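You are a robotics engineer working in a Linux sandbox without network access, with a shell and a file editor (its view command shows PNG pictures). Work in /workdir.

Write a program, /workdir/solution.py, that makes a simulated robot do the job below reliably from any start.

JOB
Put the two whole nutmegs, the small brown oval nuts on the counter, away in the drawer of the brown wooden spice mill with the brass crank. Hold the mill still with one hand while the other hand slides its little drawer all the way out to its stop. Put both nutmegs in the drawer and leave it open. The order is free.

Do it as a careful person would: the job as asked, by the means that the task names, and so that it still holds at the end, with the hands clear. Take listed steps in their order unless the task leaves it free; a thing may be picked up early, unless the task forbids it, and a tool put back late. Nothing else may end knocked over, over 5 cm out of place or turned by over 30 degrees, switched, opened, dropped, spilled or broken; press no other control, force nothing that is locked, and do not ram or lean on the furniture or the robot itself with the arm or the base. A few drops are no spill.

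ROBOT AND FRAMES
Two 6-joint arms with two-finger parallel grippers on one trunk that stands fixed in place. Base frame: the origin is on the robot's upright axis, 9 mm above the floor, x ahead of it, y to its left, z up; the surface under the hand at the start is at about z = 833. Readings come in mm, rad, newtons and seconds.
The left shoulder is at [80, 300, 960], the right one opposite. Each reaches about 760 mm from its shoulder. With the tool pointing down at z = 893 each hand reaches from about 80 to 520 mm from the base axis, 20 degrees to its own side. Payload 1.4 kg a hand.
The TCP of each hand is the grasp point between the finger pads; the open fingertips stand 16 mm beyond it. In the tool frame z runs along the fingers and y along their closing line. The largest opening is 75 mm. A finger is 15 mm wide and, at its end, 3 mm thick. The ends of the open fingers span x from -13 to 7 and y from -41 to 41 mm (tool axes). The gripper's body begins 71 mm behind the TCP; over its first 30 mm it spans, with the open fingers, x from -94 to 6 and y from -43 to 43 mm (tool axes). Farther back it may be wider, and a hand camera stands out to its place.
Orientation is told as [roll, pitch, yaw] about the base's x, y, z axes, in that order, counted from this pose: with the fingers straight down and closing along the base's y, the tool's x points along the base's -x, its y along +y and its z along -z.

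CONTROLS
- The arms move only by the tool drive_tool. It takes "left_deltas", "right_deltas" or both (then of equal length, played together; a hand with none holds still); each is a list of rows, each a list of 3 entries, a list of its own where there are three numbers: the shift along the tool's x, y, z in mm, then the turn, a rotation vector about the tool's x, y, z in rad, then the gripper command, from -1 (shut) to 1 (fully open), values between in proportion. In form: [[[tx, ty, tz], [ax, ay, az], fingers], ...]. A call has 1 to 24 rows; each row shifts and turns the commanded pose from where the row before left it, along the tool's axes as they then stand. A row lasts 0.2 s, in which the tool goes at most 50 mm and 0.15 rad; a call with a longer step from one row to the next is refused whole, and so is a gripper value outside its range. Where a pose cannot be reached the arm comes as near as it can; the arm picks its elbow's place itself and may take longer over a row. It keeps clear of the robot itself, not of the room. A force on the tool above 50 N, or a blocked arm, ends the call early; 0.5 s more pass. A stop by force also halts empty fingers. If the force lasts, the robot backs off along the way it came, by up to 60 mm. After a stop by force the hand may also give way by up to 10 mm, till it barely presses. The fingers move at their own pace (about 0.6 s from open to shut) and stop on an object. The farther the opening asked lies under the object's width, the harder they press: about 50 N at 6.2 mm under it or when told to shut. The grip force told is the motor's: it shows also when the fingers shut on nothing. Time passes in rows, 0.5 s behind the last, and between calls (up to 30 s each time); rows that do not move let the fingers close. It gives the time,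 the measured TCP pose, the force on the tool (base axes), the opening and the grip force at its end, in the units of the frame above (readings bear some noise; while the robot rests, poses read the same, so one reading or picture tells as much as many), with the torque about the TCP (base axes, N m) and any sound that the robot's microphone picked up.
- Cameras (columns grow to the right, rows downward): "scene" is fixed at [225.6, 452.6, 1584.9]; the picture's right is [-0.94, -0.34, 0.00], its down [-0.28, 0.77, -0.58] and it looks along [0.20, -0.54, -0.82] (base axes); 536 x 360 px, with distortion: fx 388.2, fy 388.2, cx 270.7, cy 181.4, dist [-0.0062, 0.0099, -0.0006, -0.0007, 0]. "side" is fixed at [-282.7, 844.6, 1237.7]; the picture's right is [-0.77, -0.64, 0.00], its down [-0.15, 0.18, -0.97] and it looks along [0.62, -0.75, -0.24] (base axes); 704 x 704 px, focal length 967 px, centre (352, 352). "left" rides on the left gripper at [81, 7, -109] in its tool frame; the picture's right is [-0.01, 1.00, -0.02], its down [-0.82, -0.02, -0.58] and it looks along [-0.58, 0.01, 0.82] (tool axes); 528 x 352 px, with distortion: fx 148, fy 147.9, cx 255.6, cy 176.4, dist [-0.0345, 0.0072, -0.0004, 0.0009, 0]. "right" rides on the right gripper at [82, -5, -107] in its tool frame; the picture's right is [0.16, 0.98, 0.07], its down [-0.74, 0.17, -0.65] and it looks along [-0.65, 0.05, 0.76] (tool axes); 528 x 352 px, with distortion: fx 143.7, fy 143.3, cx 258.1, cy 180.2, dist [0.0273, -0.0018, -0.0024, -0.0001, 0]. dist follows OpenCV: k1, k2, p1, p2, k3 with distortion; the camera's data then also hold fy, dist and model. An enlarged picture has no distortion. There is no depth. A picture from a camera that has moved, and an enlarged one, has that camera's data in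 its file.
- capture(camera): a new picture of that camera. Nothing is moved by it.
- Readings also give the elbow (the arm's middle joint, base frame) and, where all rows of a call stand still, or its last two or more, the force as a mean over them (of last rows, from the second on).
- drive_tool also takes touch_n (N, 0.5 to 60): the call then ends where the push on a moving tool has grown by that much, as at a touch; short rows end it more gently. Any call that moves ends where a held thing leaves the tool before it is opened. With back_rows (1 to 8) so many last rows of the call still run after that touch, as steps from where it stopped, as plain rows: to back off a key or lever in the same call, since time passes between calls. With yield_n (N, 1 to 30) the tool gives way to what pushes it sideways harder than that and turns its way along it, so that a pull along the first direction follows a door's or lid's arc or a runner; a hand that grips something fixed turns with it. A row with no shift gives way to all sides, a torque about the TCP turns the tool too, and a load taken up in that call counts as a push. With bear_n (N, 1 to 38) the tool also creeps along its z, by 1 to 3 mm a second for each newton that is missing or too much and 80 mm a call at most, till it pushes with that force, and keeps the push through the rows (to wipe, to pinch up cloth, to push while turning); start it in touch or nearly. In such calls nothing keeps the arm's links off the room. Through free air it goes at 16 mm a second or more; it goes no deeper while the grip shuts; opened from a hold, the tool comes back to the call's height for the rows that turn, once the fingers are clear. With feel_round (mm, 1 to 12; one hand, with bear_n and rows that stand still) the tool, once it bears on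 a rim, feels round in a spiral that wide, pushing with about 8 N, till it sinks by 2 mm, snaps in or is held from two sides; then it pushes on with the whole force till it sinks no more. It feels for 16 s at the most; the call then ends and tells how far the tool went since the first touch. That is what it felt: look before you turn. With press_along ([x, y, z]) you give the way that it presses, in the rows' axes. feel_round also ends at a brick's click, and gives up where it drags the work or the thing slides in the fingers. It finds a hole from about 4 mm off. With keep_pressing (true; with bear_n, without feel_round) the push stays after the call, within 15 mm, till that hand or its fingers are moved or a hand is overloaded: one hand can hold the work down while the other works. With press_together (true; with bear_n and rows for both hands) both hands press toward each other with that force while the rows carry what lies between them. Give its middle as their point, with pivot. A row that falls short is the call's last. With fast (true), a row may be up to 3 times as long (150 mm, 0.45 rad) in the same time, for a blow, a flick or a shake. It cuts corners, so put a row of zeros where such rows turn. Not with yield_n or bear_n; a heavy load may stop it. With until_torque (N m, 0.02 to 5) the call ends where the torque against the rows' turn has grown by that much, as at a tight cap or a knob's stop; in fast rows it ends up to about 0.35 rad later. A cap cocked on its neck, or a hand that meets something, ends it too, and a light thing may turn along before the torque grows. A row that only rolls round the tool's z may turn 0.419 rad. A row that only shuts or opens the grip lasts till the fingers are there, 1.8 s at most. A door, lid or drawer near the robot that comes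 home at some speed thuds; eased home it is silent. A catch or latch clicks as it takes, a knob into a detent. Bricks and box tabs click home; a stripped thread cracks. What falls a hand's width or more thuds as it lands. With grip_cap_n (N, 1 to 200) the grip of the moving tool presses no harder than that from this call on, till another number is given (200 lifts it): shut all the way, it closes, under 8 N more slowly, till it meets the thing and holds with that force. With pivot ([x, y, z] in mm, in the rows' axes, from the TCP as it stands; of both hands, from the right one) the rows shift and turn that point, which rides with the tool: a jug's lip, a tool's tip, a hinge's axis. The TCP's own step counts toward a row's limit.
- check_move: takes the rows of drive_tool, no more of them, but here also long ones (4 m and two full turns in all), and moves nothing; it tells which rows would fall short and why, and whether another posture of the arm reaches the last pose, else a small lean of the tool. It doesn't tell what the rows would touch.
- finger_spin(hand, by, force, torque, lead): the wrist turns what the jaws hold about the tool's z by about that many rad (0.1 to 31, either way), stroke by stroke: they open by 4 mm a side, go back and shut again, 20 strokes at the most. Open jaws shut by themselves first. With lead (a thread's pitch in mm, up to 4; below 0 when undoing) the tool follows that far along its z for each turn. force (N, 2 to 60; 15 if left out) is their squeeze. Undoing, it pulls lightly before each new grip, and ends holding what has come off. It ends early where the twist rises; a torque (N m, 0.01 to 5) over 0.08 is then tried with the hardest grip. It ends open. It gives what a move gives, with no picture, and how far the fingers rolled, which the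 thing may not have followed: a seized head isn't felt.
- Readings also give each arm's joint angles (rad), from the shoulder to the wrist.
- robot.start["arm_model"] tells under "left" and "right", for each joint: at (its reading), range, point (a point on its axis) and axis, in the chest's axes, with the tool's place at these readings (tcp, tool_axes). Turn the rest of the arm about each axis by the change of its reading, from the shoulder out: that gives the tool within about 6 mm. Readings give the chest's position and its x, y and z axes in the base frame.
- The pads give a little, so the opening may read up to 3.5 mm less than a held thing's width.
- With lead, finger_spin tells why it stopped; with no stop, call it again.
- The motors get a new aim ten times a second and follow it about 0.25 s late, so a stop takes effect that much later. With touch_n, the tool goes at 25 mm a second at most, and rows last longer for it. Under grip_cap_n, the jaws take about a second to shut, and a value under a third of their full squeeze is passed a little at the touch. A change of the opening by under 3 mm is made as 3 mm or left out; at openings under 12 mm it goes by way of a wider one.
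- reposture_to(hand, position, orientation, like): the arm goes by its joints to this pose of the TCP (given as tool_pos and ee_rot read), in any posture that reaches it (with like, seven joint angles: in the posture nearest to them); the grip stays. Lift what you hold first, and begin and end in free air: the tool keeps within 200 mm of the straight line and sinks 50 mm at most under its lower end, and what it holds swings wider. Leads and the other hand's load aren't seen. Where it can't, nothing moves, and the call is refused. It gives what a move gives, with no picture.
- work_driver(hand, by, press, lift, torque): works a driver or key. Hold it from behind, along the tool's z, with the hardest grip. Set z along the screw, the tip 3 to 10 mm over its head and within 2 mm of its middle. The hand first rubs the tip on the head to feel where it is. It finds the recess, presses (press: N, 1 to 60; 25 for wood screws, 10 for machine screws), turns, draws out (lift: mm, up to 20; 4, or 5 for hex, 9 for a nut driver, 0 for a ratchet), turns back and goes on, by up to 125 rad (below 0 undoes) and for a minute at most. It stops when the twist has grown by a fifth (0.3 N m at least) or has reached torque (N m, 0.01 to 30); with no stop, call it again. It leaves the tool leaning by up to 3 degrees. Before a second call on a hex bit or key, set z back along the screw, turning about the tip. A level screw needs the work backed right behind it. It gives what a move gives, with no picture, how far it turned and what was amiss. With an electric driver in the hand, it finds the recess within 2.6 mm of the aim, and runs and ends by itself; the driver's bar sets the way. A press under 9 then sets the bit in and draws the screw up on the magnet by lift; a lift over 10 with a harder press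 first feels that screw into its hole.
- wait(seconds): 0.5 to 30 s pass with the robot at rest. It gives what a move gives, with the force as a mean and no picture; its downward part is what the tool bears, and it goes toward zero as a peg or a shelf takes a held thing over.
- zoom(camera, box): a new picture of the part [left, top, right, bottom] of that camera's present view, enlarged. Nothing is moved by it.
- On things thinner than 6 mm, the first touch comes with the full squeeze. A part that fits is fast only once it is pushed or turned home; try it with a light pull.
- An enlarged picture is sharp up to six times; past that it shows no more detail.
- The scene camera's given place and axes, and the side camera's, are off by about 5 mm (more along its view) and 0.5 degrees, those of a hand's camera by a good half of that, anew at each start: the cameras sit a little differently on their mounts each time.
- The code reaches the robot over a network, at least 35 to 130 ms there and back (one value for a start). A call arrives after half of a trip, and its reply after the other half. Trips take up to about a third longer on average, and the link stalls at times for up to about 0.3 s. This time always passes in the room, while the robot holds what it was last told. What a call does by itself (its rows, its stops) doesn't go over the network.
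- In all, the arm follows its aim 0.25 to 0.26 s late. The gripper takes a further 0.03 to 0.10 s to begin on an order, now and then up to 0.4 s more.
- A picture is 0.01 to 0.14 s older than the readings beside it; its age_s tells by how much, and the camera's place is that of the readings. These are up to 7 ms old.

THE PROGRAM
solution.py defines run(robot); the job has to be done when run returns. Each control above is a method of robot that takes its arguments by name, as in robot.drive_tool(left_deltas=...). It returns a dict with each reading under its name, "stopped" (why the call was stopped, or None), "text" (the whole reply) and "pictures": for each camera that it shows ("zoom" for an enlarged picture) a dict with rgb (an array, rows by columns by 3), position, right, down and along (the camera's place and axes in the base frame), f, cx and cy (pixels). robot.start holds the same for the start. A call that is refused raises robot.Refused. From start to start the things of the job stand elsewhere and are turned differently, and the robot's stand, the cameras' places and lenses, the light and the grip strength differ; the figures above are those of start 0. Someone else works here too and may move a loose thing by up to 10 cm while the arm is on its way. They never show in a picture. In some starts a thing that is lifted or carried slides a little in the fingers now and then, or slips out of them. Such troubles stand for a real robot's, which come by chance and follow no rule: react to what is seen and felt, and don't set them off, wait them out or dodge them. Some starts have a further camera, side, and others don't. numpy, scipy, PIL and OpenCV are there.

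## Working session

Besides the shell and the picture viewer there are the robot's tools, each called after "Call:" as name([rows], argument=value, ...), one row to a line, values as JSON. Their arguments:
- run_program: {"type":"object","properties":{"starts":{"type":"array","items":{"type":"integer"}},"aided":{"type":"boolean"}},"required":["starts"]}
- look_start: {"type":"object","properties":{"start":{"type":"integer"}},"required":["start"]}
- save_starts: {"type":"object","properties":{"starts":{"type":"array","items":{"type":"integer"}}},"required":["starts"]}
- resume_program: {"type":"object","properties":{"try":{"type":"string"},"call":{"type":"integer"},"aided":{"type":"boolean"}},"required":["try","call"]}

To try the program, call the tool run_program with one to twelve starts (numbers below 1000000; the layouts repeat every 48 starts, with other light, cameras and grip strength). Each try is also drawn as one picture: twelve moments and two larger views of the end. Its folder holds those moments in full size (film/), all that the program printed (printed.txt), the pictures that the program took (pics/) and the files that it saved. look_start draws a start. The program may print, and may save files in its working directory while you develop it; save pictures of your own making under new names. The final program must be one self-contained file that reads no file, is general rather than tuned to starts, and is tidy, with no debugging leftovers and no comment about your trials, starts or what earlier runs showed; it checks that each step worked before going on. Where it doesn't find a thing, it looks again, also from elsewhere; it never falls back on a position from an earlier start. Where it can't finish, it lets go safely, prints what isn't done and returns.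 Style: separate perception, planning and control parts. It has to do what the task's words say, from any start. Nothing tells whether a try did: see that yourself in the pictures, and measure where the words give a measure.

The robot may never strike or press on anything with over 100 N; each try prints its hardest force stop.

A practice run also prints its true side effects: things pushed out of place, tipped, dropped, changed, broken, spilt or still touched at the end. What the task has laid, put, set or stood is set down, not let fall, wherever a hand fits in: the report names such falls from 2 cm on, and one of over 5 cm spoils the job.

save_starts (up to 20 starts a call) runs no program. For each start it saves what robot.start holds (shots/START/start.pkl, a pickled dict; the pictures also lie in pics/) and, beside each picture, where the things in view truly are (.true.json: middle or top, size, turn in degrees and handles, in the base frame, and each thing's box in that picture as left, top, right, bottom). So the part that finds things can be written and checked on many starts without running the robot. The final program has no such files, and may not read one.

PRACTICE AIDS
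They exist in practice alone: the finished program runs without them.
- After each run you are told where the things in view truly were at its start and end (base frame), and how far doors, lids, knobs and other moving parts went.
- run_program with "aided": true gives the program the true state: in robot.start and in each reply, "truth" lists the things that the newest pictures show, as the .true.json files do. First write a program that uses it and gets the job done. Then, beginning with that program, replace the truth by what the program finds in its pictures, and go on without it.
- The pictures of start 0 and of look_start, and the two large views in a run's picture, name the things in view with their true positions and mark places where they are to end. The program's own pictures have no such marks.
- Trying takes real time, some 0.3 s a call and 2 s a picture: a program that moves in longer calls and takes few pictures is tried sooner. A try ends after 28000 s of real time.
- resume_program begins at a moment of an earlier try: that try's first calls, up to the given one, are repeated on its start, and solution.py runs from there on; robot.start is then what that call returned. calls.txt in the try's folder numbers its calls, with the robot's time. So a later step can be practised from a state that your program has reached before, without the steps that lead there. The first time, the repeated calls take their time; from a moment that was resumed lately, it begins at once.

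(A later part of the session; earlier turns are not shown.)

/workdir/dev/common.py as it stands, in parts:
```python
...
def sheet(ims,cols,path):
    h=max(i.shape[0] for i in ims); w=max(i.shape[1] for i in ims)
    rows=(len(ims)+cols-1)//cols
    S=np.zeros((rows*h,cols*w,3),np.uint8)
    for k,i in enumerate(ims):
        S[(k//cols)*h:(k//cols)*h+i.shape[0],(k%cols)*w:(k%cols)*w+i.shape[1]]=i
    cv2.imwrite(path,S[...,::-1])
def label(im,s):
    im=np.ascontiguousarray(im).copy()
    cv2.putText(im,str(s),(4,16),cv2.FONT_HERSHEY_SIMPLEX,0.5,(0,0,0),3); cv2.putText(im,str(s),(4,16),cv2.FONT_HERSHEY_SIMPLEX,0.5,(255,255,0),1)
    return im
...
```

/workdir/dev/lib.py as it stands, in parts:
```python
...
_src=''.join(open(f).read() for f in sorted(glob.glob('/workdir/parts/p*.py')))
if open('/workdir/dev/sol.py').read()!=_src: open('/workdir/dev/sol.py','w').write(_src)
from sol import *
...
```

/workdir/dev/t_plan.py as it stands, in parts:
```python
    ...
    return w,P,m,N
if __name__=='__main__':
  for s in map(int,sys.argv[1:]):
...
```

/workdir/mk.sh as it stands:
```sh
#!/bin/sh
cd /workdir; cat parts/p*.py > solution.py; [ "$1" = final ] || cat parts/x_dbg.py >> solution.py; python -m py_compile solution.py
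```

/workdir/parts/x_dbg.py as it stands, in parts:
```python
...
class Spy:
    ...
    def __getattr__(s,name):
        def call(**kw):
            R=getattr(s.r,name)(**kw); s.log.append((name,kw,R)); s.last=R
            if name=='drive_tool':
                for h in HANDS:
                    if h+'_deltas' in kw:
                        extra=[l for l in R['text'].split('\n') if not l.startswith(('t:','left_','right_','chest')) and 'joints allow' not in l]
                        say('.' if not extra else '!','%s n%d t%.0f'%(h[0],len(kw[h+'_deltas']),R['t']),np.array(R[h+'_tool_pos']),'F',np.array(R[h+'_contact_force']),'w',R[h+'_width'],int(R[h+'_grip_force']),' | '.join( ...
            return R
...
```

Call:
run_program(starts=[0,7,42,35], aided=true)

```text
start 0: the program ran to its end; ended at 223 s after 150 calls; force stops 0; side effects: none; picture: runs/010_start0/film.png
truly, at the start (base frame, mm): spice mill middle [495.0, -110.0, 903.0], turned 164.0 degrees; spice mill drawer middle [501.0, -92.0, 858.0], slid to 0.0 (shut 0.0, open 64.0); nutmeg middle [544.0, 32.0, 842.0], turned -157.0 degrees; spice mill drawer top [497.0, -105.0, 849.0], turned 164.0 degrees; nutmeg middle [487.0, 114.0, 842.0], turned 153.0 degrees; bag of nuts middle [500.0, 463.0, 926.0], turned -41.0 degrees; bottle of fabric softener middle [588.0, 230.0, 948.0], turned 162.0 degrees; bottle of sesame oil middle [630.0, -258.0, 906.0], turned 63.0 degrees; spice mill crank middle [451.0, -97.0, 996.0], turned to 0.0 degrees (shut 0.0, open 360.0); wide drawer cabinet top drawer middle [560.0, 249.0, 688.0], slid to 0.0 (shut 0.0, open 479.0); open-bay cabinet drawer middle [568.0, -347.0, 688.0], slid to 0.0 (shut 0.0, open 479.0); strawberry middle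 [556.0, -548.0, 850.0], turned -159.0 degrees; strawberry middle [542.0, -592.0, 850.0], turned 71.0 degrees; strawberry middle [604.0, -548.0, 851.0], turned -23.0 degrees; berry dish middle [587.0, -571.0, 844.0], turned 1.0 degrees; strawberry middle [584.0, -595.0, 851.0], turned 119.0 degrees
truly, at the end (base frame, mm): spice mill middle [495.0, -108.0, 903.0], turned 164.0 degrees; spice mill drawer middle [517.0, -28.0, 858.0], slid to 64.5 (shut 0.0, open 64.0); nutmeg middle [548.0, 35.0, 842.0], turned -160.0 degrees; spice mill drawer top [513.0, -41.0, 849.0], turned 164.0 degrees; nutmeg middle [493.0, -28.0, 859.0], turned 175.0 degrees; olive oil bottle middle [186.0, 626.0, 957.0], turned -89.0 degrees; spice mill crank middle [451.0, -96.0, 996.0], turned to 0.0 degrees (shut 0.0, open 360.0); bag of nuts middle [500.0, 463.0, 926.0], turned -41.0 degrees; bottle of fabric softener middle [588.0, 230.0, 948.0], turned 162.0 degrees; bottle of sesame oil middle [630.0, -258.0, 906.0], turned 63.0 degrees; strawberry middle [556.0, -548.0, 850.0], turned -159.0 degrees; strawberry middle [542.0, -592.0, 850.0], turned 71.0 degrees
truly, parts that move: spice mill drawer slides from 0 (shut) to 64 (open) mm: 0 at the start, 0 to 64.5 on the way, 64.5 at the end; spice mill crank turns from 0 (shut) to 360 (open) degrees: 0 at the start, 0 to 0 on the way, 0 at the end; wide drawer cabinet top drawer slides from 0 (shut) to 479 (open) mm: 0 at the start, 0 to 0 on the way, 0 at the end; open-bay cabinet drawer slides from 0 (shut) to 479 (open) mm: 0 at the start, 0 to 0 on the way, 0 at the end; blender speed dial turns from 0 (shut) to 120 (open) degrees: 0 at the start, 0 to 0 on the way, 0 at the end; rice cooker cook button slides from 0 (shut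) to 1 (open) mm: -0 at the start, -0 to -0 on the way, -0 at the end; wide drawer cabinet middle drawer slides from 0 (shut) to 479 (open) mm: 0 at the start, 0 to 0 on the way, 0 at the end
Setback: the left hand does not see what it reaches for.
Setback: the left hand does not see what it reaches for.
Not done: 1 of the nutmegs not in the drawer.

start 7: the program ran to its end; ended at 180 s after 124 calls; force stops 0; side effects: none; picture: runs/010_start7/film.png
truly, at the start (base frame, mm): spice mill middle [463.0, -188.0, 927.0], turned -96.0 degrees; spice mill drawer middle [444.0, -186.0, 881.0], slid to 0.0 (shut 0.0, open 65.0); nutmeg middle [512.0, 45.0, 864.0], turned 3.0 degrees; spice mill drawer top [458.0, -188.0, 872.0], turned -96.0 degrees; nutmeg middle [602.0, 37.0, 864.0], turned 134.0 degrees; spice mill crank middle [458.0, -234.0, 1021.0], turned to 0.0 degrees (shut 0.0, open 360.0); bottle of lemon juice middle [620.0, 189.0, 934.0], turned 136.0 degrees; strawberry middle [630.0, -488.0, 872.0], turned -157.0 degrees; bag of nuts middle [525.0, 534.0, 949.0], turned -39.0 degrees; wide drawer cabinet top drawer middle [597.0, 320.0, 708.0], slid to 0.0 (shut 0.0, open 486.0); strawberry middle [618.0, -533.0, 872.0], turned 73.0 degrees; berry dish middle [662.0, -510.0, 866.0], turned 3.0 degrees; strawberry middle [660.0, -535.0, 873.0], turned 121.0 degrees; strawberry middle [679.0, -486.0, 873.0], turned -21.0 degrees; open-bay cabinet drawer middle [632.0, -284.0, 708.0], slid to 0.0 (shut 0.0, open 486.0); strawberry middle [703.0, -527.0, 870.0], turned 86.0 degrees
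truly, at the end (base frame, mm): spice mill middle [449.0, -200.0, 927.0], turned -94.0 degrees; spice mill drawer middle [365.0, -195.0, 881.0], slid to 65.4 (shut 0.0, open 65.0); nutmeg middle [386.0, -207.0, 880.0], turned 9.0 degrees; spice mill drawer top [378.0, -196.0, 872.0], turned -94.0 degrees; nutmeg middle [369.0, -194.0, 881.0], turned 102.0 degrees; spice mill crank middle [446.0, -247.0, 1021.0], turned to -0.0 degrees (shut 0.0, open 360.0); bag of nuts middle [525.0, 534.0, 949.0], turned -39.0 degrees; salt bottle middle [335.0, 713.0, 948.0], turned -107.0 degrees; bottle of lemon juice middle [620.0, 189.0, 934.0], turned 136.0 degrees
truly, parts that move: spice mill drawer slides from 0 (shut) to 65 (open) mm: 0 at the start, 0 to 65.4 on the way, 65.4 at the end; spice mill crank turns from 0 (shut) to 360 (open) degrees: 0 at the start, 0 to 0 on the way, -0 at the end; wide drawer cabinet top drawer slides from 0 (shut) to 486 (open) mm: 0 at the start, 0 to 0 on the way, 0 at the end; open-bay cabinet drawer slides from 0 (shut) to 486 (open) mm: 0 at the start, 0 to 0 on the way, 0 at the end; rice cooker cook button slides from 0 (shut) to 1 (open) mm: -0 at the start, -0 to -0 on the way, -0 at the end; blender speed dial turns from 0 (shut) to 120 (open) degrees: 0 at the start, 0 to 0 on the way, 0 at the end

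start 42: the program ran to its end; ended at 206 s after 148 calls; force stops 0; side effects: none; picture: runs/010_start42/film.png
truly, at the start (base frame, mm): spice mill middle [433.0, -160.0, 936.0], turned -134.0 degrees; spice mill drawer middle [419.0, -146.0, 889.0], slid to 0.0 (shut 0.0, open 67.0); nutmeg middle [536.0, 70.0, 872.0], turned -159.0 degrees; spice mill drawer top [429.0, -156.0, 880.0], turned -134.0 degrees; nutmeg middle [454.0, 16.0, 872.0], turned -19.0 degrees; box of green tea middle [486.0, 281.0, 918.0], turned 75.0 degrees; spice mill crank middle [400.0, -194.0, 1032.0], turned to 0.0 degrees (shut 0.0, open 360.0); bag of nuts middle [531.0, 507.0, 959.0], turned -43.0 degrees; open-bay cabinet drawer middle [581.0, -331.0, 713.0], slid to 0.0 (shut 0.0, open 495.0); wide drawer cabinet top drawer middle [588.0, 285.0, 713.0], slid to 0.0 (shut 0.0, open 495.0); strawberry middle [565.0, -538.0, 881.0], turned -161.0 degrees; strawberry middle [549.0, -583.0, 881.0], turned 69.0 degrees; berry dish middle [596.0, -563.0, 875.0], turned -1.0 degrees; strawberry middle [614.0, -539.0, 882.0], turned -25.0 degrees; strawberry middle [592.0, -588.0, 882.0], turned 117.0 degrees; olive oil bottle middle [211.0, 683.0, 991.0], turned -91.0 degrees
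truly, at the end (base frame, mm): spice mill middle [431.0, -154.0, 936.0], turned -133.0 degrees; spice mill drawer middle [370.0, -96.0, 889.0], slid to 64.6 (shut 0.0, open 67.0); nutmeg middle [384.0, -120.0, 889.0], turned -177.0 degrees; spice mill drawer top [380.0, -106.0, 880.0], turned -133.0 degrees; nutmeg middle [392.0, -94.0, 889.0], turned -39.0 degrees; spice mill crank middle [399.0, -188.0, 1032.0], turned to 0.0 degrees (shut 0.0, open 360.0); box of green tea middle [486.0, 281.0, 918.0], turned 75.0 degrees; bag of nuts middle [531.0, 507.0, 959.0], turned -43.0 degrees; salt bottle middle [350.0, 702.0, 958.0], turned -111.0 degrees; strawberry middle [565.0, -538.0, 881.0], turned -161.0 degrees; strawberry middle [549.0, -583.0, 881.0], turned 69.0 degrees
truly, parts that move: spice mill drawer slides from 0 (shut) to 67 (open) mm: 0 at the start, 0 to 66.6 on the way, 64.6 at the end; spice mill crank turns from 0 (shut) to 360 (open) degrees: 0 at the start, 0 to 0 on the way, 0 at the end; open-bay cabinet drawer slides from 0 (shut) to 495 (open) mm: 0 at the start, 0 to 0 on the way, 0 at the end; wide drawer cabinet top drawer slides from 0 (shut) to 495 (open) mm: 0 at the start, 0 to 0 on the way, 0 at the end; rice cooker cook button slides from 0 (shut) to 1 (open) mm: -0 at the start, -0 to -0 on the way, -0 at the end
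Setback: the left hand stays 8 mm short of its aim.

start 35: the program ran to its end; ended at 308 s after 212 calls; force stops 0; side effects: none; picture: runs/010_start35/film.png
truly, at the start (base frame, mm): spice mill middle [453.0, -233.0, 919.0], turned -84.0 degrees; spice mill drawer middle [434.0, -234.0, 874.0], slid to 0.0 (shut 0.0, open 65.0); nutmeg middle [511.0, 165.0, 857.0], turned -16.0 degrees; nutmeg middle [448.0, 34.0, 857.0], turned 61.0 degrees; spice mill crank middle [457.0, -278.0, 1012.0], turned to 0.0 degrees (shut 0.0, open 360.0); strawberry middle [574.0, -514.0, 865.0], turned -160.0 degrees; bag of nuts middle [523.0, 499.0, 941.0], turned -42.0 degrees; strawberry middle [560.0, -558.0, 865.0], turned 70.0 degrees; wide drawer cabinet top drawer middle [582.0, 285.0, 703.0], slid to 0.0 (shut 0.0, open 480.0); berry dish middle [605.0, -537.0, 860.0], turned 0.0 degrees; strawberry middle [601.0, -561.0, 867.0], turned 118.0 degrees; strawberry middle [622.0, -514.0, 867.0], turned -24.0 degrees; open-bay cabinet drawer middle [587.0, -312.0, 703.0], slid to 0.0 (shut 0.0, open 480.0); strawberry middle [644.0, -556.0, 864.0], turned 83.0 degrees; can of green beans middle [588.0, -96.0, 899.0], turned 100.0 degrees; blender speed dial middle [758.0, -398.0, 926.0], turned to 0.0 degrees (shut 0.0, open 120.0)
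truly, at the end (base frame, mm): spice mill middle [456.0, -232.0, 919.0], turned -85.0 degrees; spice mill drawer middle [373.0, -239.0, 874.0], slid to 64.6 (shut 0.0, open 65.0); nutmeg middle [361.0, -235.0, 874.0], turned -52.0 degrees; spice mill drawer top [386.0, -238.0, 865.0], turned -85.0 degrees; nutmeg middle [378.0, -225.0, 873.0], turned 16.0 degrees; spice mill crank middle [460.0, -277.0, 1012.0], turned to 0.1 degrees (shut 0.0, open 360.0); olive oil bottle middle [209.0, 664.0, 973.0], turned -90.0 degrees; bag of nuts middle [523.0, 499.0, 941.0], turned -42.0 degrees; salt bottle middle [344.0, 685.0, 940.0], turned -110.0 degrees; cooking spoon middle [299.0, 759.0, 1005.0], turned -155.0 degrees; strawberry middle [574.0, -514.0, 865.0], turned -160.0 degrees; strawberry middle [560.0, -558.0, 865.0], turned 70.0 degrees; slotted spoon middle [249.0, 777.0, 999.0], turned 115.0 degrees
truly, parts that move: spice mill drawer slides from 0 (shut) to 65 (open) mm: 0 at the start, 0 to 64.6 on the way, 64.6 at the end; spice mill crank turns from 0 (shut) to 360 (open) degrees: 0 at the start, 0 to 0.1 on the way, 0.1 at the end; wide drawer cabinet top drawer slides from 0 (shut) to 480 (open) mm: 0 at the start, 0 to 0 on the way, 0 at the end; open-bay cabinet drawer slides from 0 (shut) to 480 (open) mm: 0 at the start, 0 to 0 on the way, 0 at the end; blender speed dial turns from 0 (shut) to 120 (open) degrees: 0 at the start, 0 to 0 on the way, 0 at the end; rice cooker cook button slides from 0 (shut) to 1 (open) mm: -0 at the start, -0 to -0 on the way, -0 at the end; wide drawer cabinet middle drawer slides from 0 (shut) to 480 (open) mm: 0 at the start, 0 to 0 on the way, 0 at the end; blender jug beater turns from 0 (shut) to 360 (open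) degrees: 0 at the start, 0 to 0 on the way, 0 at the end
Setback: the right hand stays 9 mm short of its aim.
```

```bash
cd /workdir; cat runs/010_start0/out.txt | grep -v "way_to\| \. " | cut -c1-150 | sed 's/see_mill -> //; s/z0 tilt0 //; s/ (foot [0-9]* tilt 0)//'; du -sh runs/010_start0; ls -la --time-style=full-iso runs/010_start*/log.pkl solution.py
```

```text
#2 lock_on -> scene True 229/0.97 167/0.70 171/0.68 164/0.67 slide -0.1 ERR [-2.  -0.3 -1.6] yaw-0 s0.986 
#4 survey (2,)
 #5 scene ok 227/0.96 slide -0.1 ERR [-2.1 -0.  -1.6] yaw-0 s0.986 
 #7 side ok 151/0.94 slide 0.0 ERR [-3.5 -0.9 -1.2] yaw-0 s0.989 
 #9 left ok 237/0.90 slide 0.0 ERR [-2.4  2.1  0.8] yaw-0 s0.987 
 #11 right ok 81/0.91 slide 0.0 ERR [-2.5 -0.6  0.5] yaw-0 s0.990 
 #12 chart -> [[-1.0, -0.0, 0.0], [-3.0, 1.0, 0.0]] 
 #14 left ok 219/0.94 slide 0.0 ERR [-2.4 -0.8  1.2] yaw-0 s0.991 
 #18 right ok 179/0.97 slide 0.0 ERR [-0.6 -3.3 -0.5] yaw-0 s0.996 
 #20 chart -> [[-0.0, -2.0, -1.0], [-0.0, -1.0, -1.0]] 
 #22 left ok 170/0.91 slide 0.0 ERR [-1.  -3.6 -0.3] yaw-0 s0.996 
 #23 chart -> [[-0.0, -2.0, -1.0], [-0.0, -1.0, -1.0]] 
#24 open_drawer 
 #24 opening -> r m-0.9 n1 d0 t0 
 #24 take_mill 
  #24 approach right merit -0.9 z[ 0.5  0.1 -0.9] y[0.8 0.5 0.5]
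   #26 right ok 179/0.96 slide 0.0 ERR [-2.5 -5.  -0. ] yaw-0 s0.996 
   #27 move -> 1.5 mm 0.1 deg 
   #28 right ok 190/0.96 slide 0.1 ERR [-2.5 -5.  -0.2] yaw-0 s0.996 
   #30 move -> 1.4 mm 0.2 deg 
   #31 right ok 179/0.97 slide 0.1 ERR [-2.9 -5.3  0.1] yaw-1 s0.996 
   #35 move -> 1.1 mm 0.3 deg 
  #37 right ok 155/0.95 slide 0.1 ERR [-3.  -5.5  0.1] yaw-0 s0.996 
 #37 carry_mill 
 #37 pull_drawer ['left']
  #37 approach left merit -1.0 z[ 0.7 -0.3 -0.6] y[-0.6  0.3 -0.8]
   #39 left ok 132/0.97 slide 0.1 ERR [-3.1 -5.5  0.4] yaw-0 s0.995 
   #40 move -> 2.9 mm 0.4 deg 
   #41 left ok 139/0.95 slide 0.0 ERR [-3.1 -5.5  0.2] yaw-0 s0.995 
   #45 move -> 1.2 mm 0.4 deg 
   #46 left ok 110/0.92 slide 0.0 ERR [-3.2 -5.4  0.2] yaw-0 s0.995 
   #48 move -> 1.0 mm 0.3 deg 
  #51 left ok 111/0.96 slide 54.7 ERR [-1.  -3.1  0. ] yaw-0 s0.995 drawer 55/64 
  #51 see_drawer -> True 54.7 
  #53 left ok 98/0.92 slide 64.7 ERR [-0.7 -2.  -0. ] yaw-0 s0.995 drawer 64/64 
  #53 see_drawer -> True 64.7 
  #55 left ok 101/0.94 slide 65.0 ERR [-0.9 -2.3 -0.1] yaw0 s0.995 drawer 64/64 
  #55 see_drawer -> True 65.0 
  #58 move -> 3.9 mm 0.9 deg 
  #59 left ok 98/0.93 slide 65.0 ERR [-1.4 -3.1  0. ] yaw0 s0.995 drawer 64/64 
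  #59 see_drawer -> True 65.0 
 #60 release_mill 
  #63 move -> 1.2 mm 0.3 deg 
  #64 right ok 209/0.94 slide 65.1 ERR [-2.8 -6.7 -0.2] yaw-0 s0.995 drawer 64/64 
#65 errand -> (array([486.9, 111.9, 841.2]), 'left', None) 
#65 pick_nutmeg ['left']
 #65 approach left merit -0.1 z[ 0.5 -0.3 -0.8] y[0.5 0.9 0. ]
  #67 nutmeg -> True [-1.3 -4.3 -0.8] 
  #68 move -> 1.2 mm 0.5 deg 
  #69 nutmeg -> True [-1.6 -4.3 -0.8] 
  #71 move -> 1.6 mm 0.7 deg 
  #72 nutmeg -> True [-1.8 -4.7 -0.7] 
  #76 move -> 1.4 mm 0.1 deg 
 #78 move -> 20.3 mm 2.0 deg 
#78 set_nutmeg_down 
 #78 approach left merit -1.0 z[ 0.4 -0.4 -0.8] y[ 0.2  0.9 -0.4]
  #80 left ok 298/0.93 slide 65.0 ERR [-3.3 -6.5 -0.5] yaw-0 s0.995 drawer 64/64 
  #81 move -> 0.7 mm 0.0 deg 
  #82 left ok 283/0.92 slide 65.0 ERR [-3.4 -6.4 -0.7] yaw-0 s0.995 drawer 64/64 
  #86 move -> 2.1 mm 0.2 deg 
  #87 left ok 254/0.91 slide 64.9 ERR [-3.2 -6.1 -0.9] yaw-0 s0.995 drawer 64/64 
  #89 move -> 1.1 mm 0.1 deg 
 #92 move -> 1.4 mm 0.1 deg 
#93 left ok 280/0.93 slide 65.1 ERR [-3.  -6.1 -1.1] yaw-0 s0.995 drawer 64/64 
#93 see_drawer -> True 65.1 
#94 errand -> (array([543.7,  31.1, 841.2]), 'left', None) 
#94 pick_nutmeg ['left']
 #94 approach left merit -1.3 z[ 0.3 -0.2 -0.9] y[-0.8  0.5 -0.3]
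  #97 nutmeg -> False [-4.3 -3.9 -0.8] 
#97 PRINT Setback: the left hand does not see what it reaches for.
#97 stand_back 
#99 scene ok 257/0.96 slide 64.8 ERR [-3.1 -5.5 -1.2] yaw-0 s0.996 drawer 64/64 
#100 side ok 201/0.92 slide 64.8 ERR [-3.1 -5.4 -1.1] yaw-0 s0.996 drawer 64/64 
#101 left ok 244/0.91 slide 64.8 ERR [-3.  -5.1 -1.2] yaw-0 s0.997 drawer 64/64 
#102 right ok 264/0.92 slide 64.9 ERR [-3.1 -6.2 -1.2] yaw-0 s0.998 drawer 64/64 
#102 survey (1,)
 #103 scene ok 256/0.96 slide 64.8 ERR [-3.1 -6.2 -1.2] yaw-0 s0.998 drawer 64/64 
 #105 side ok 198/0.92 slide 64.8 ERR [-3.1 -6.1 -1.2] yaw-0 s0.998 drawer 64/64 
 #107 left ok 246/0.92 slide 64.8 ERR [-3.1 -6.  -1.1] yaw-0 s0.998 drawer 64/64 
 #109 right ok 260/0.91 slide 64.8 ERR [-3.1 -6.2 -1.2] yaw-0 s0.999 drawer 64/64 
 #110 chart -> [[-6.0, 1.0, -2.0]] 
 #112 left ok 250/0.93 slide 64.7 ERR [-3.  -6.2 -1.2] yaw-0 s0.998 drawer 64/64 
 #116 right ok 318/0.96 slide 64.6 ERR [-2.2 -6.3 -1.1] yaw-0 s0.999 drawer 64/64 
 #118 chart -> [[-5.0, 1.0, -2.0]] 
 #119 ! l n19 t179 [ 227.3  310.8 1371.3] F [-0.4  0.4 -2.6] w 0.0 23 left hand out of reach, approached as far as the arm can: row 18 (row 18: joint 
 #120 left ok 239/0.88 slide 64.6 ERR [-2.5 -6.6 -0.4] yaw-0 s0.998 drawer 64/64 
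 #121 chart -> [[-6.0, 1.0, -1.0]] 
#122 errand -> (array([542.3,  36. , 841. ]), 'left', None) 
#122 pick_nutmeg ['left']
 #122 approach left merit -1.1 z[ 0.2 -0.2 -1. ] y[-1.   0.2 -0.2]
  #125 nutmeg -> False [-5.7  1.  -1. ] 
#125 PRINT Setback: the left hand does not see what it reaches for.
#125 stand_back 
#127 scene ok 255/0.94 slide 64.6 ERR [-2.5 -6.5 -0.4] yaw-0 s0.998 drawer 64/64 
#128 side ok 212/0.93 slide 64.6 ERR [-2.5 -6.5 -0.3] yaw-0 s0.998 drawer 64/64 
#129 left ok 249/0.92 slide 64.6 ERR [-2.4 -6.2 -0.4] yaw-0 s0.998 drawer 64/64 
#130 right ok 270/0.94 slide 64.6 ERR [-2.5 -6.6 -0.4] yaw-0 s0.999 drawer 64/64 
#130 survey (1,)
 #131 scene ok 253/0.93 slide 64.6 ERR [-2.5 -6.6 -0.5] yaw-0 s0.999 drawer 64/64 
 #133 side ok 215/0.94 slide 64.6 ERR [-2.5 -6.5 -0.4] yaw-0 s0.999 drawer 64/64 
 #135 left ok 252/0.93 slide 64.6 ERR [-2.5 -6.5 -0.4] yaw-0 s0.999 drawer 64/64 
 #137 right ok 266/0.92 slide 64.6 ERR [-2.5 -6.6 -0.4] yaw-0 s0.999 drawer 64/64 
 #138 chart -> [[-6.0, 1.0, -1.0]] 
 #140 left ok 248/0.88 slide 64.6 ERR [-2.7 -6.4 -0.5] yaw-0 s0.999 drawer 64/64 
 #144 right ok 295/0.95 slide 64.6 ERR [-3.4 -6.8 -0.2] yaw-0 s0.998 drawer 64/64 
 #146 chart -> [[-6.0, 0.0, -1.0]] 
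 #148 left ok 245/0.91 slide 64.6 ERR [-3.4 -6.8 -0.1] yaw-0 s0.998 drawer 64/64 
 #149 chart -> [[-1.0, -5.0, -1.0]] 
#150 PRINT Not done: 1 of the nutmegs not in the drawer.
#150 END t 222.6 cpu 42
30M	runs/010_start0
-rw-r--r-- 1 agent agent 108279 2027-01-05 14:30:55.049340350 +0000 solution.pyls: cannot access 'runs/010_start*/log.pkl': No such file or directory
```

```bash
cd /workdir && ls runs/010_start0 runs/010_start0/pics | head -20; cat runs/010_start0/pics/096*.json | head -c 600; cat > dev/pics.py <<'E'
import sys,glob,cv2,numpy as np
sys.path.insert(0,'/workdir/dev')
from common import sheet,label
# usage: pics.py RUN:n,n,n RUN:n ...
ims=[]
for a in sys.argv[1:]:
    r,ns=a.split(':')
    for n in ns.split(','):
        fs=sorted(glob.glob('/workdir/runs/%s/pics/%03d_*.png'%(r.replace('_','_start'),int(n))))
        for f in fs[:1]:
            im=cv2.imread(f)[...,::-1]; k=min(400/im.shape[1],270/im.shape[0]); im=cv2.resize(im,None,fx=k,fy=k,interpolation=cv2.INTER_AREA)
            ims.append(label((255*(im/255)**.8).astype(np.uint8),r+':'+n))
sheet(ims,min(len(ims),3 if len(ims)!=4 else 2),'/tmp/p.png')
E
python dev/pics.py 010_0:96,97,124,72,87,93
```

```text
runs/010_start0:
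calls.txt
film
film.png
out.txt
pics
printed.txt
solution.py

runs/010_start0/pics:
000_left.json
000_left.png
000_right.json
000_right.png
000_scene.json
000_scene.png
000_side.json
000_side.png
001_scene.json
001_scene.pngcat: 'runs/010_start0/pics/096*.json': No such file or directory
```

View /tmp/p.png

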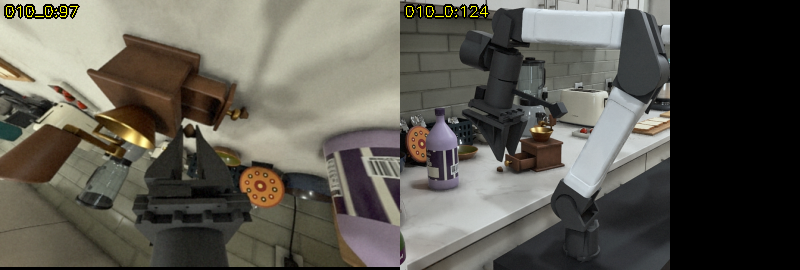

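```bash
cd /workdir && ls runs/010_start0/pics | grep png | tr '\n' ' ' | sed 's/.png//g'; echo; head -8 runs/010_start0/calls.txt | cut -c1-150; sed -n 95,99p runs/010_start0/calls.txt | cut -c1-150; grep -c "zoom\|capture" runs/010_start0/calls.txt; ls -la runs/009_start0/log.pkl; cat runs/010_start0/printed.txt
```

```text
000_left 000_right 000_scene 000_side 001_scene 002_zoom 006_zoom 007_scene 008_zoom 009_side 010_zoom 011_left 012_zoom 013_right 016_zoom 017_left 021_zoom 022_right 026_zoom 027_left 032_zoom 034_zoom 037_zoom 044_zoom 047_left 049_left 055_left 061_left 063_left 065_left 070_left 076_zoom 080_zoom 082_zoom 086_zoom 095_zoom 097_left 103_left 110_left 114_zoom 115_zoom 117_zoom 118_zoom 119_zoom 120_zoom 121_zoom 122_scene 123_zoom 124_side 125_zoom 126_left 127_zoom 128_right 130_zoom 131_left 135_zoom 136_right 140_zoom 141_left 145_zoom 146_zoom 148_zoom 149_zoom 151_zoom 152_zoom 153_zoom 154_scene 155_zoom 156_side 157_zoom 158_left 159_zoom 160_right 162_zoom 163_left 167_zoom 168_right 171_zoom 172_left 
1 0.3 s capture
2 2.3 s zoom
3 5.2 s drive_tool
4 7.8 s drive_tool
5 8.0 s zoom
6 8.3 s capture
7 8.4 s zoom
8 8.8 s capture
95 144.7 s drive_tool
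96 144.9 s zoom
97 145.0 s zoom
98 149.5 s drive_tool
99 149.6 s zoom
75
-rw-r--r-- 1 agent agent 13900411 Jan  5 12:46 runs/009_start0/log.pkl
Setback: the left hand does not see what it reaches for.
Setback: the left hand does not see what it reaches for.
Not done: 1 of the nutmegs not in the drawer.
```

```bash
cd /workdir && cat > dev/v.sh <<'E'
#!/bin/sh
# v.sh RUN_START from to [all]
f=/workdir/runs/$(echo $1 | sed 's/_/_start/')/out.txt
awk -v a=${2:-0} -v b=${3:-99999} '{n=$1; sub(/#/,"",n); if (n+0>=a && n+0<=b || $1 !~ /^#/) print}' $f | { if [ -z "$4" ]; then grep -v "way_to\| \. "; else grep -v way_to; fi; } | sed 's/see_mill -> //; s/z0 tilt0 //; s/ (foot [0-9]* tilt 0)//; s/ s[01]\.[0-9]*//; s/  */ /g; s/\[ /[/g; s/ \]/]/g; s/slide -\?0\.[0-9] //; s/yaw-\?0 //; s/\. / /g;s/\.\]/]/g' | cut -c1-190
E
chmod +x dev/v.sh; dev/v.sh 010_0 73 79 all; echo; grep -h "PRINT\|!" runs/010_start{7,42,35}/out.txt | cut -c1-250; dev/v.sh 010_7 24 66 all
```

```text
 #73  l n5 t113 [483.4 113.1 851.2] F [0.2 0.4 2] w 41.9 0 
 #74  l n1 t114 [483.3 113.8 850.7] F [-4.9 0.7 2.3] w 41.9 0 
 #75  l n1 t114 [483.1 112.9 850.6] F [-1.6 0.8 3.1] w 41.9 0 
 #76  l n1 t115 [483.1 113.2 850.4] F [-6.9 3.1 2.9] w 41.9 0 
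 #76 move -> 1.4 mm 0.1 deg 
 #77  l n3 t118 [482.6 112 850.5] F [-1.4 0.1 3.1] w 16.4 19 
 #78  l n8 t120 [469.2 118.7 887.7] F [-0.4 0.4 -2.5] w 16.4 19 
 #78 move -> 20.3 mm 2.0 deg 
#78 set_nutmeg_down 
 #78 approach left merit -1.0 z[0.4 -0.4 -0.8] y[0.2 0.9 -0.4]
 #79  l n10 t123 [500 -23.7 943.4] F [-4.7 4.3 -1.4] w 16.4 18 

#127 PRINT Setback: the left hand stays 8 mm short of its aim.
#111 PRINT Setback: the right hand stays 9 mm short of its aim.
 #24  l n14 t39 [224.8 329.9 1025.6] F [2.1 -0.6 2.1] w 0.0 37 
#24 open_drawer 
 #24 opening -> l m-0.3 n1 d0 t0 
 #24 take_mill 
 #24 approach left merit -0.3 z[0.6 -0.5 -0.6] y[0.3 0.8 -0.5]
 #25  l n19 t56 [480.1 -126.1 1018.6] F [-5.6 4.8 -1.8] w 26.0 0 
 #26 left ok 173/0.87 ERR [1.9 -2.7 1.5] 
 #27  l n2 t57 [486.9 -131.9 1030.4] F [-6.9 7.5 -3.5] w 26.0 0 
 #28  l n1 t58 [485.4 -130.1 1028.9] F [-0.8 1.2 -0.7] w 26.0 0 
 #28 move -> 2.2 mm 0.4 deg 
 #29 left ok 166/0.91 ERR [2.1 -2.9 1.3] 
 #30  l n5 t60 [481.3 -139.3 1009.8] F [0.3 0.5 1] w 26.0 0 
 #31  l n1 t60 [479.8 -139.6 1002.5] F [-1.7 1.8 0.7] w 26.0 0 
 #32  l n1 t61 [480.3 -139.9 1000.4] F [-3.5 4 0] w 26.0 0 
 #33  l n1 t62 [480.7 -140.2 1002] F [-4.5 6.2 -1.1] w 26.0 0 
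 #33 move -> 1.6 mm 0.1 deg 
 #34 left ok 196/0.92 ERR [2.2 -2.9 0.8] 
 #35  l n5 t64 [478.5 -153.2 983.9] F [0.2 0 1.6] w 26.0 0 
 #36  l n1 t64 [477.7 -153 978.3] F [2.9 -1.4 2.5] w 26.0 0 
 #36 move -> 1.1 mm 0.1 deg 
 #37  l n3 t66 [476 -155.8 979.2] F [-1.8 2.1 1.1] w 5.3 55 
 #38 left ok 196/0.93 ERR [3.2 0.1 0.6] yaw-2 
 #38 carry_mill 
 #38 pull_drawer ['right']
 #38 approach right merit -0.6 z[0.8 0.1 -0.6] y[0 1 0.2]
 #39  r n10 t69 [354.8 -187.7 927.7] F [-0.1 -1.9 3.6] w 36.1 0 
 #40 right ok 150/0.91 ERR [1.5 -0.8 1.7] yaw-2 
 #41  r n1 t70 [352.1 -191.6 921.8] F [1.9 2.3 0.7] w 36.1 0 
 #42  r n1 t70 [354 -192.2 923] F [2.1 3.9 0.9] w 36.1 0 
 #42 move -> 2.0 mm 0.3 deg 
 #43 right ok 147/0.89 ERR [1.2 -1.3 1.7] yaw-2 
 #44  r n5 t72 [368.8 -190.2 911.7] F [-2.2 0.8 1.3] w 36.1 0 
 #45  r n1 t73 [368.6 -191 909.2] F [-1.1 1 1.9] w 36.1 0 
 #45 move -> 0.5 mm 0.3 deg 
 #46 right ok 102/0.80 ERR [1.1 -1.6 1.6] yaw-2 
 #47  r n5 t75 [382.1 -190.2 889.6] F [-3.6 -1.5 1.6] w 36.1 0 
 #48  r n1 t76 [386.4 -188.6 894.3] F [-0.2 -0.1 0.9] w 36.1 0 
 #49  r n1 t76 [386.8 -189.3 894.3] F [-0.6 0.2 1.1] w 36.1 0 
 #50  r n1 t77 [386.9 -189.5 894.7] F [0.6 -0.9 0.2] w 36.1 0 
 #50 move -> 2.6 mm 0.4 deg 
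 #51  r n3 t79 [386.8 -188.9 894.5] F [-0.5 -1 0.6] w 19.3 55 
 #52  r n15 t82 [317.6 -187.5 894.9] F [7.4 1.7 -0.6] w 19.3 55 
 #53 right ok 90/0.83 slide 63.4 ERR [1.4 -1 2] drawer 65/65 
 #53 see_drawer -> True 63.4 
 #54  r n4 t84 [310.1 -188.3 895.6] F [8.8 0.7 -0.9] w 19.3 56 
 #55 right ok 74/0.67 77/0.70 slide 66.5 ERR [4.6 2.6 2.1] drawer 65/65 
 #55 see_drawer -> True 66.5 
 #56  r n2 t86 [304.7 -188.6 896.8] F [9.7 0.9 0.4] w 19.3 55 
 #57 right ok 83/0.72 83/0.75 slide 66.4 ERR [5.4 3.1 2.2] (foot 855 tilt 1) drawer 65/65 
 #57 see_drawer -> True 66.4 
 #58  r n2 t87 [304.9 -189.4 897.1] F [5.6 -0.5 -0.8] w 19.3 55 
 #59  r n3 t89 [305 -188.5 897.5] F [2.4 0.5 -0.5] w 36.4 0 
 #60  r n7 t91 [269.3 -193.1 922.3] F [0.9 -0.4 -2.7] w 36.4 0 
 #61  r n1 t92 [272.3 -192.6 928.1] F [-1.2 0.1 -1.8] w 36.4 0 
 #61 move -> 1.5 mm 0.3 deg 
 #62 right ok 171/0.97 slide 64.7 ERR [1.3 -1 1.8] drawer 65/65 
 #62 see_drawer -> True 64.7 
 #63  r n10 t95 [197.9 -395.3 1026.3] F [-1.5 3.5 -4.6] w 36.4 0 
 #63 release_mill 
 #64  l n3 t96 [472.2 -156.8 978.5] F [-2.7 1.8 1.1] w 26.0 0 
 #65  l n8 t98 [477.2 -138 1006.8] F [1 -0.1 -4.2] w 26.0 0 
 #65 move -> 21.0 mm 2.3 deg 
 #66 left ok 197/0.88 slide 64.8 ERR [1.6 -2.9 1.8] drawer 65/65 
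```

```bash
cd /workdir && dev/v.sh 010_42 112 128 all; dev/v.sh 010_35 96 112 all; cat > dev/pics.py <<'E'
import sys,glob,cv2,numpy as np
sys.path.insert(0,'/workdir/dev')
from common import sheet,label
def picmap(run):
    calls=[int(l.split()[0]) for l in open(run+'/calls.txt') if 'zoom' in l or 'capture' in l]
    return dict(zip(calls,sorted((f for f in glob.glob(run+'/pics/*.png') if '/000_' not in f[-16:]),key=lambda f:int(f.split('/')[-1].split('_')[0]))))
if __name__=='__main__':
  ims=[]
  for a in sys.argv[1:]:
    r,ns=a.split(':'); M=picmap('/workdir/runs/'+r.replace('_','_start'))
    for n in ns.split(','):
        f=M[max(k for k in M if k<=int(n))] if n.isdigit() else '/workdir/runs/%s/pics/000_%s.png'%(r.replace('_','_start'),n)
        im=cv2.imread(f)[...,::-1]; k=min(400/im.shape[1],270/im.shape[0]); im=cv2.resize(im,None,fx=k,fy=k,interpolation=cv2.INTER_AREA)
        ims.append(label((255*(im/255)**.8).astype(np.uint8),r+':'+n))
  sheet(ims,min(len(ims),3 if len(ims)!=4 else 2),'/tmp/p.png')
E
python dev/pics.py 010_0:96,72,93 010_42:123,147 010_35:107
```

```text
 #112  l n8 t164 [516.1 79.4 927.1] F [-0.3 -0.9 -2] w 20.1 16 
 #113  l n2 t166 [517.9 81.2 942.6] F [-1 0.4 -1.8] w 20.1 16 
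 #113 move -> 2.3 mm 0.5 deg 
#113 set_nutmeg_down 
 #113 approach left merit -0.9 z[0.5 -0.5 -0.7] y[0.7 0.7 0]
 #114  l n15 t170 [358.6 -97.2 975.2] F [2.9 -3.4 -1.6] w 20.1 16 
 #115 left ok 193/0.94 slide 63.9 ERR [-4.7 -1.2 -0.2] drawer 67/67 
 #116  l n1 t171 [358.3 -97.3 976.9] F [4.6 -7.1 0.7] w 20.1 16 
 #117  l n1 t172 [357 -98.4 980.5] F [-1.3 3.2 -1.9] w 20.1 16 
 #117 move -> 0.6 mm 0.1 deg 
 #118 left ok 203/0.98 slide 64.0 ERR [-4.7 -1.3 -0.3] drawer 67/67 
 #119  l n6 t175 [359.3 -102.8 963.9] F [0.3 -0.4 3.3] w 20.1 16 
 #120  l n2 t176 [360.1 -102.8 952.5] F [2.7 -4.5 2.2] w 20.1 16 
 #121  l n1 t177 [360.4 -101 948.2] F [-3.5 5.2 -1.3] w 20.1 16 
 #122  l n1 t178 [360.6 -101.2 947.9] F [0.4 -1.4 1.4] w 20.1 16 
 #122 move -> 2.8 mm 0.4 deg 
 #123 left ok 130/0.90 slide 64.0 ERR [-4.5 -1.2 -0.3] drawer 67/67 
 #124  l n5 t180 [365.7 -108 928.1] F [-0.3 -0.6 2.4] w 20.1 16 
 #125  l n1 t181 [368.1 -109.3 927.7] F [-1.7 1.1 3.6] w 20.1 16 
 #126  l n1 t182 [368.6 -109.7 927.6] F [1.2 -2.3 3.7] w 20.1 16 
 #127  l n1 t182 [368.7 -109.4 927] F [-1.7 1.4 3.8] w 20.1 16 
 #127 move -> 8.4 mm 1.7 deg 
#127 PRINT Setback: the left hand stays 8 mm short of its aim.
#127 stand_back 
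 #128  l n3 t184 [368.7 -109.4 927] F [-1.6 0.6 3.8] w 20.1 15 
#96 right ok 192/0.90 slide 64.4 ERR [5.4 -0.9 -0.5] drawer 65/65 
#96 see_drawer -> True 64.4 
#97  r n10 t151 [190.5 -388.5 1025.5] F [0.1 2.7 -4] w 26.0 0 
#97 errand -> (array([509.9, 164.6, 855.7]), 'right', None) 
#97 pick_nutmeg ['right']
 #97 approach right merit -0.5 z[0.5 0.5 -0.7] y[-0.8 0.6 0]
 #98  r n24 t157 [493.3 145.5 919.7] F [-0.9 -1.5 0.9] w 42.0 0 
 #99 nutmeg -> True [11.6 11.2 -1.2] 
 #100  r n6 t159 [506 159.9 917.3] F [-4.9 -6.6 -1.1] w 42.0 0 
 #100 move -> 2.6 mm 0.6 deg 
 #101 nutmeg -> True [11.1 10.8 -1.2] 
 #102  r n6 t160 [509 163.3 890.3] F [-3.5 -3.1 0.9] w 42.0 0 
 #103  r n1 t161 [508.6 163.2 881.6] F [-6.7 -8 -1.4] w 42.0 0 
 #104  r n1 t162 [510.5 164.8 887.3] F [-8.2 -9.6 -1.3] w 42.0 0 
 #105  r n1 t163 [509.3 162.9 876] F [9.4 9.9 0.3] w 42.0 0 
 #105 move -> 10.3 mm 0.7 deg 
 #107 nutmeg -> False [11.1 10.8 -1.2] 
 #108  r n5 t164 [513.5 168.6 867.6] F [-3.5 -4.5 0.1] w 42.0 0 
 #109  r n1 t166 [514.6 170.9 866] F [-9.7 -9.2 1.7] w 42.0 0 
 #110  r n1 t166 [515.1 170.5 866.5] F [6.2 5.6 5.9] w 41.8 0 
 #111  r n1 t167 [514.7 170.6 865.6] F [-7.6 -9 3.1] w 41.8 0 
 #111 move -> 8.6 mm 0.7 deg 
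#111 PRINT Setback: the right hand stays 9 mm short of its aim.
#111 stand_back 
 #112  r n3 t168 [516.4 169.4 865.8] F [3.3 1.8 6.9] w 51.7 0 
```

View /tmp/p.png

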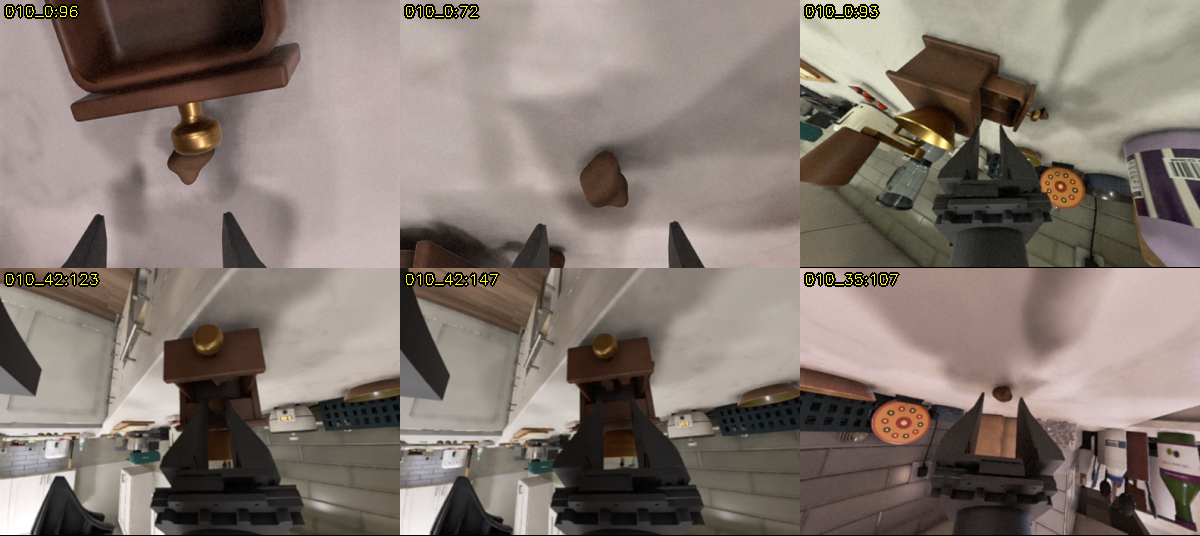

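```bash
cd /workdir && python - <<'E'
def sub(path,a,b,cnt=1):
    s=open(path).read(); assert a in s,(path,a); open(path,'w').write(s.replace(a,b,cnt))
sub('parts/x_dbg.py',"s.log.append((name,kw,R)); s.last=R","s.log.append((name,kw,{**R,'pictures':{c:{k:v for k,v in p.items() if k!='rgb'} for c,p in R['pictures'].items()}})); s.last=R")
E
cat > dev/ed.py <<'E'
def sub(path,a,b,cnt=1):
    import glob
    path=glob.glob('/workdir/parts/%s*'%path)[0]
    s=open(path).read(); assert a in s,(path,a); open(path,'w').write(s.replace(a,b,cnt))
def cut(path,a,b,new):
    "replace from the start of a up to the start of b (None: the end)"
    import glob
    path=glob.glob('/workdir/parts/%s*'%path)[0]
    s=open(path).read(); i=s.index(a); j=s.index(b,i+1) if b else len(s); open(path,'w').write(s[:i]+new+s[j:])
E
./mk.sh
```

```text
(no output)
```

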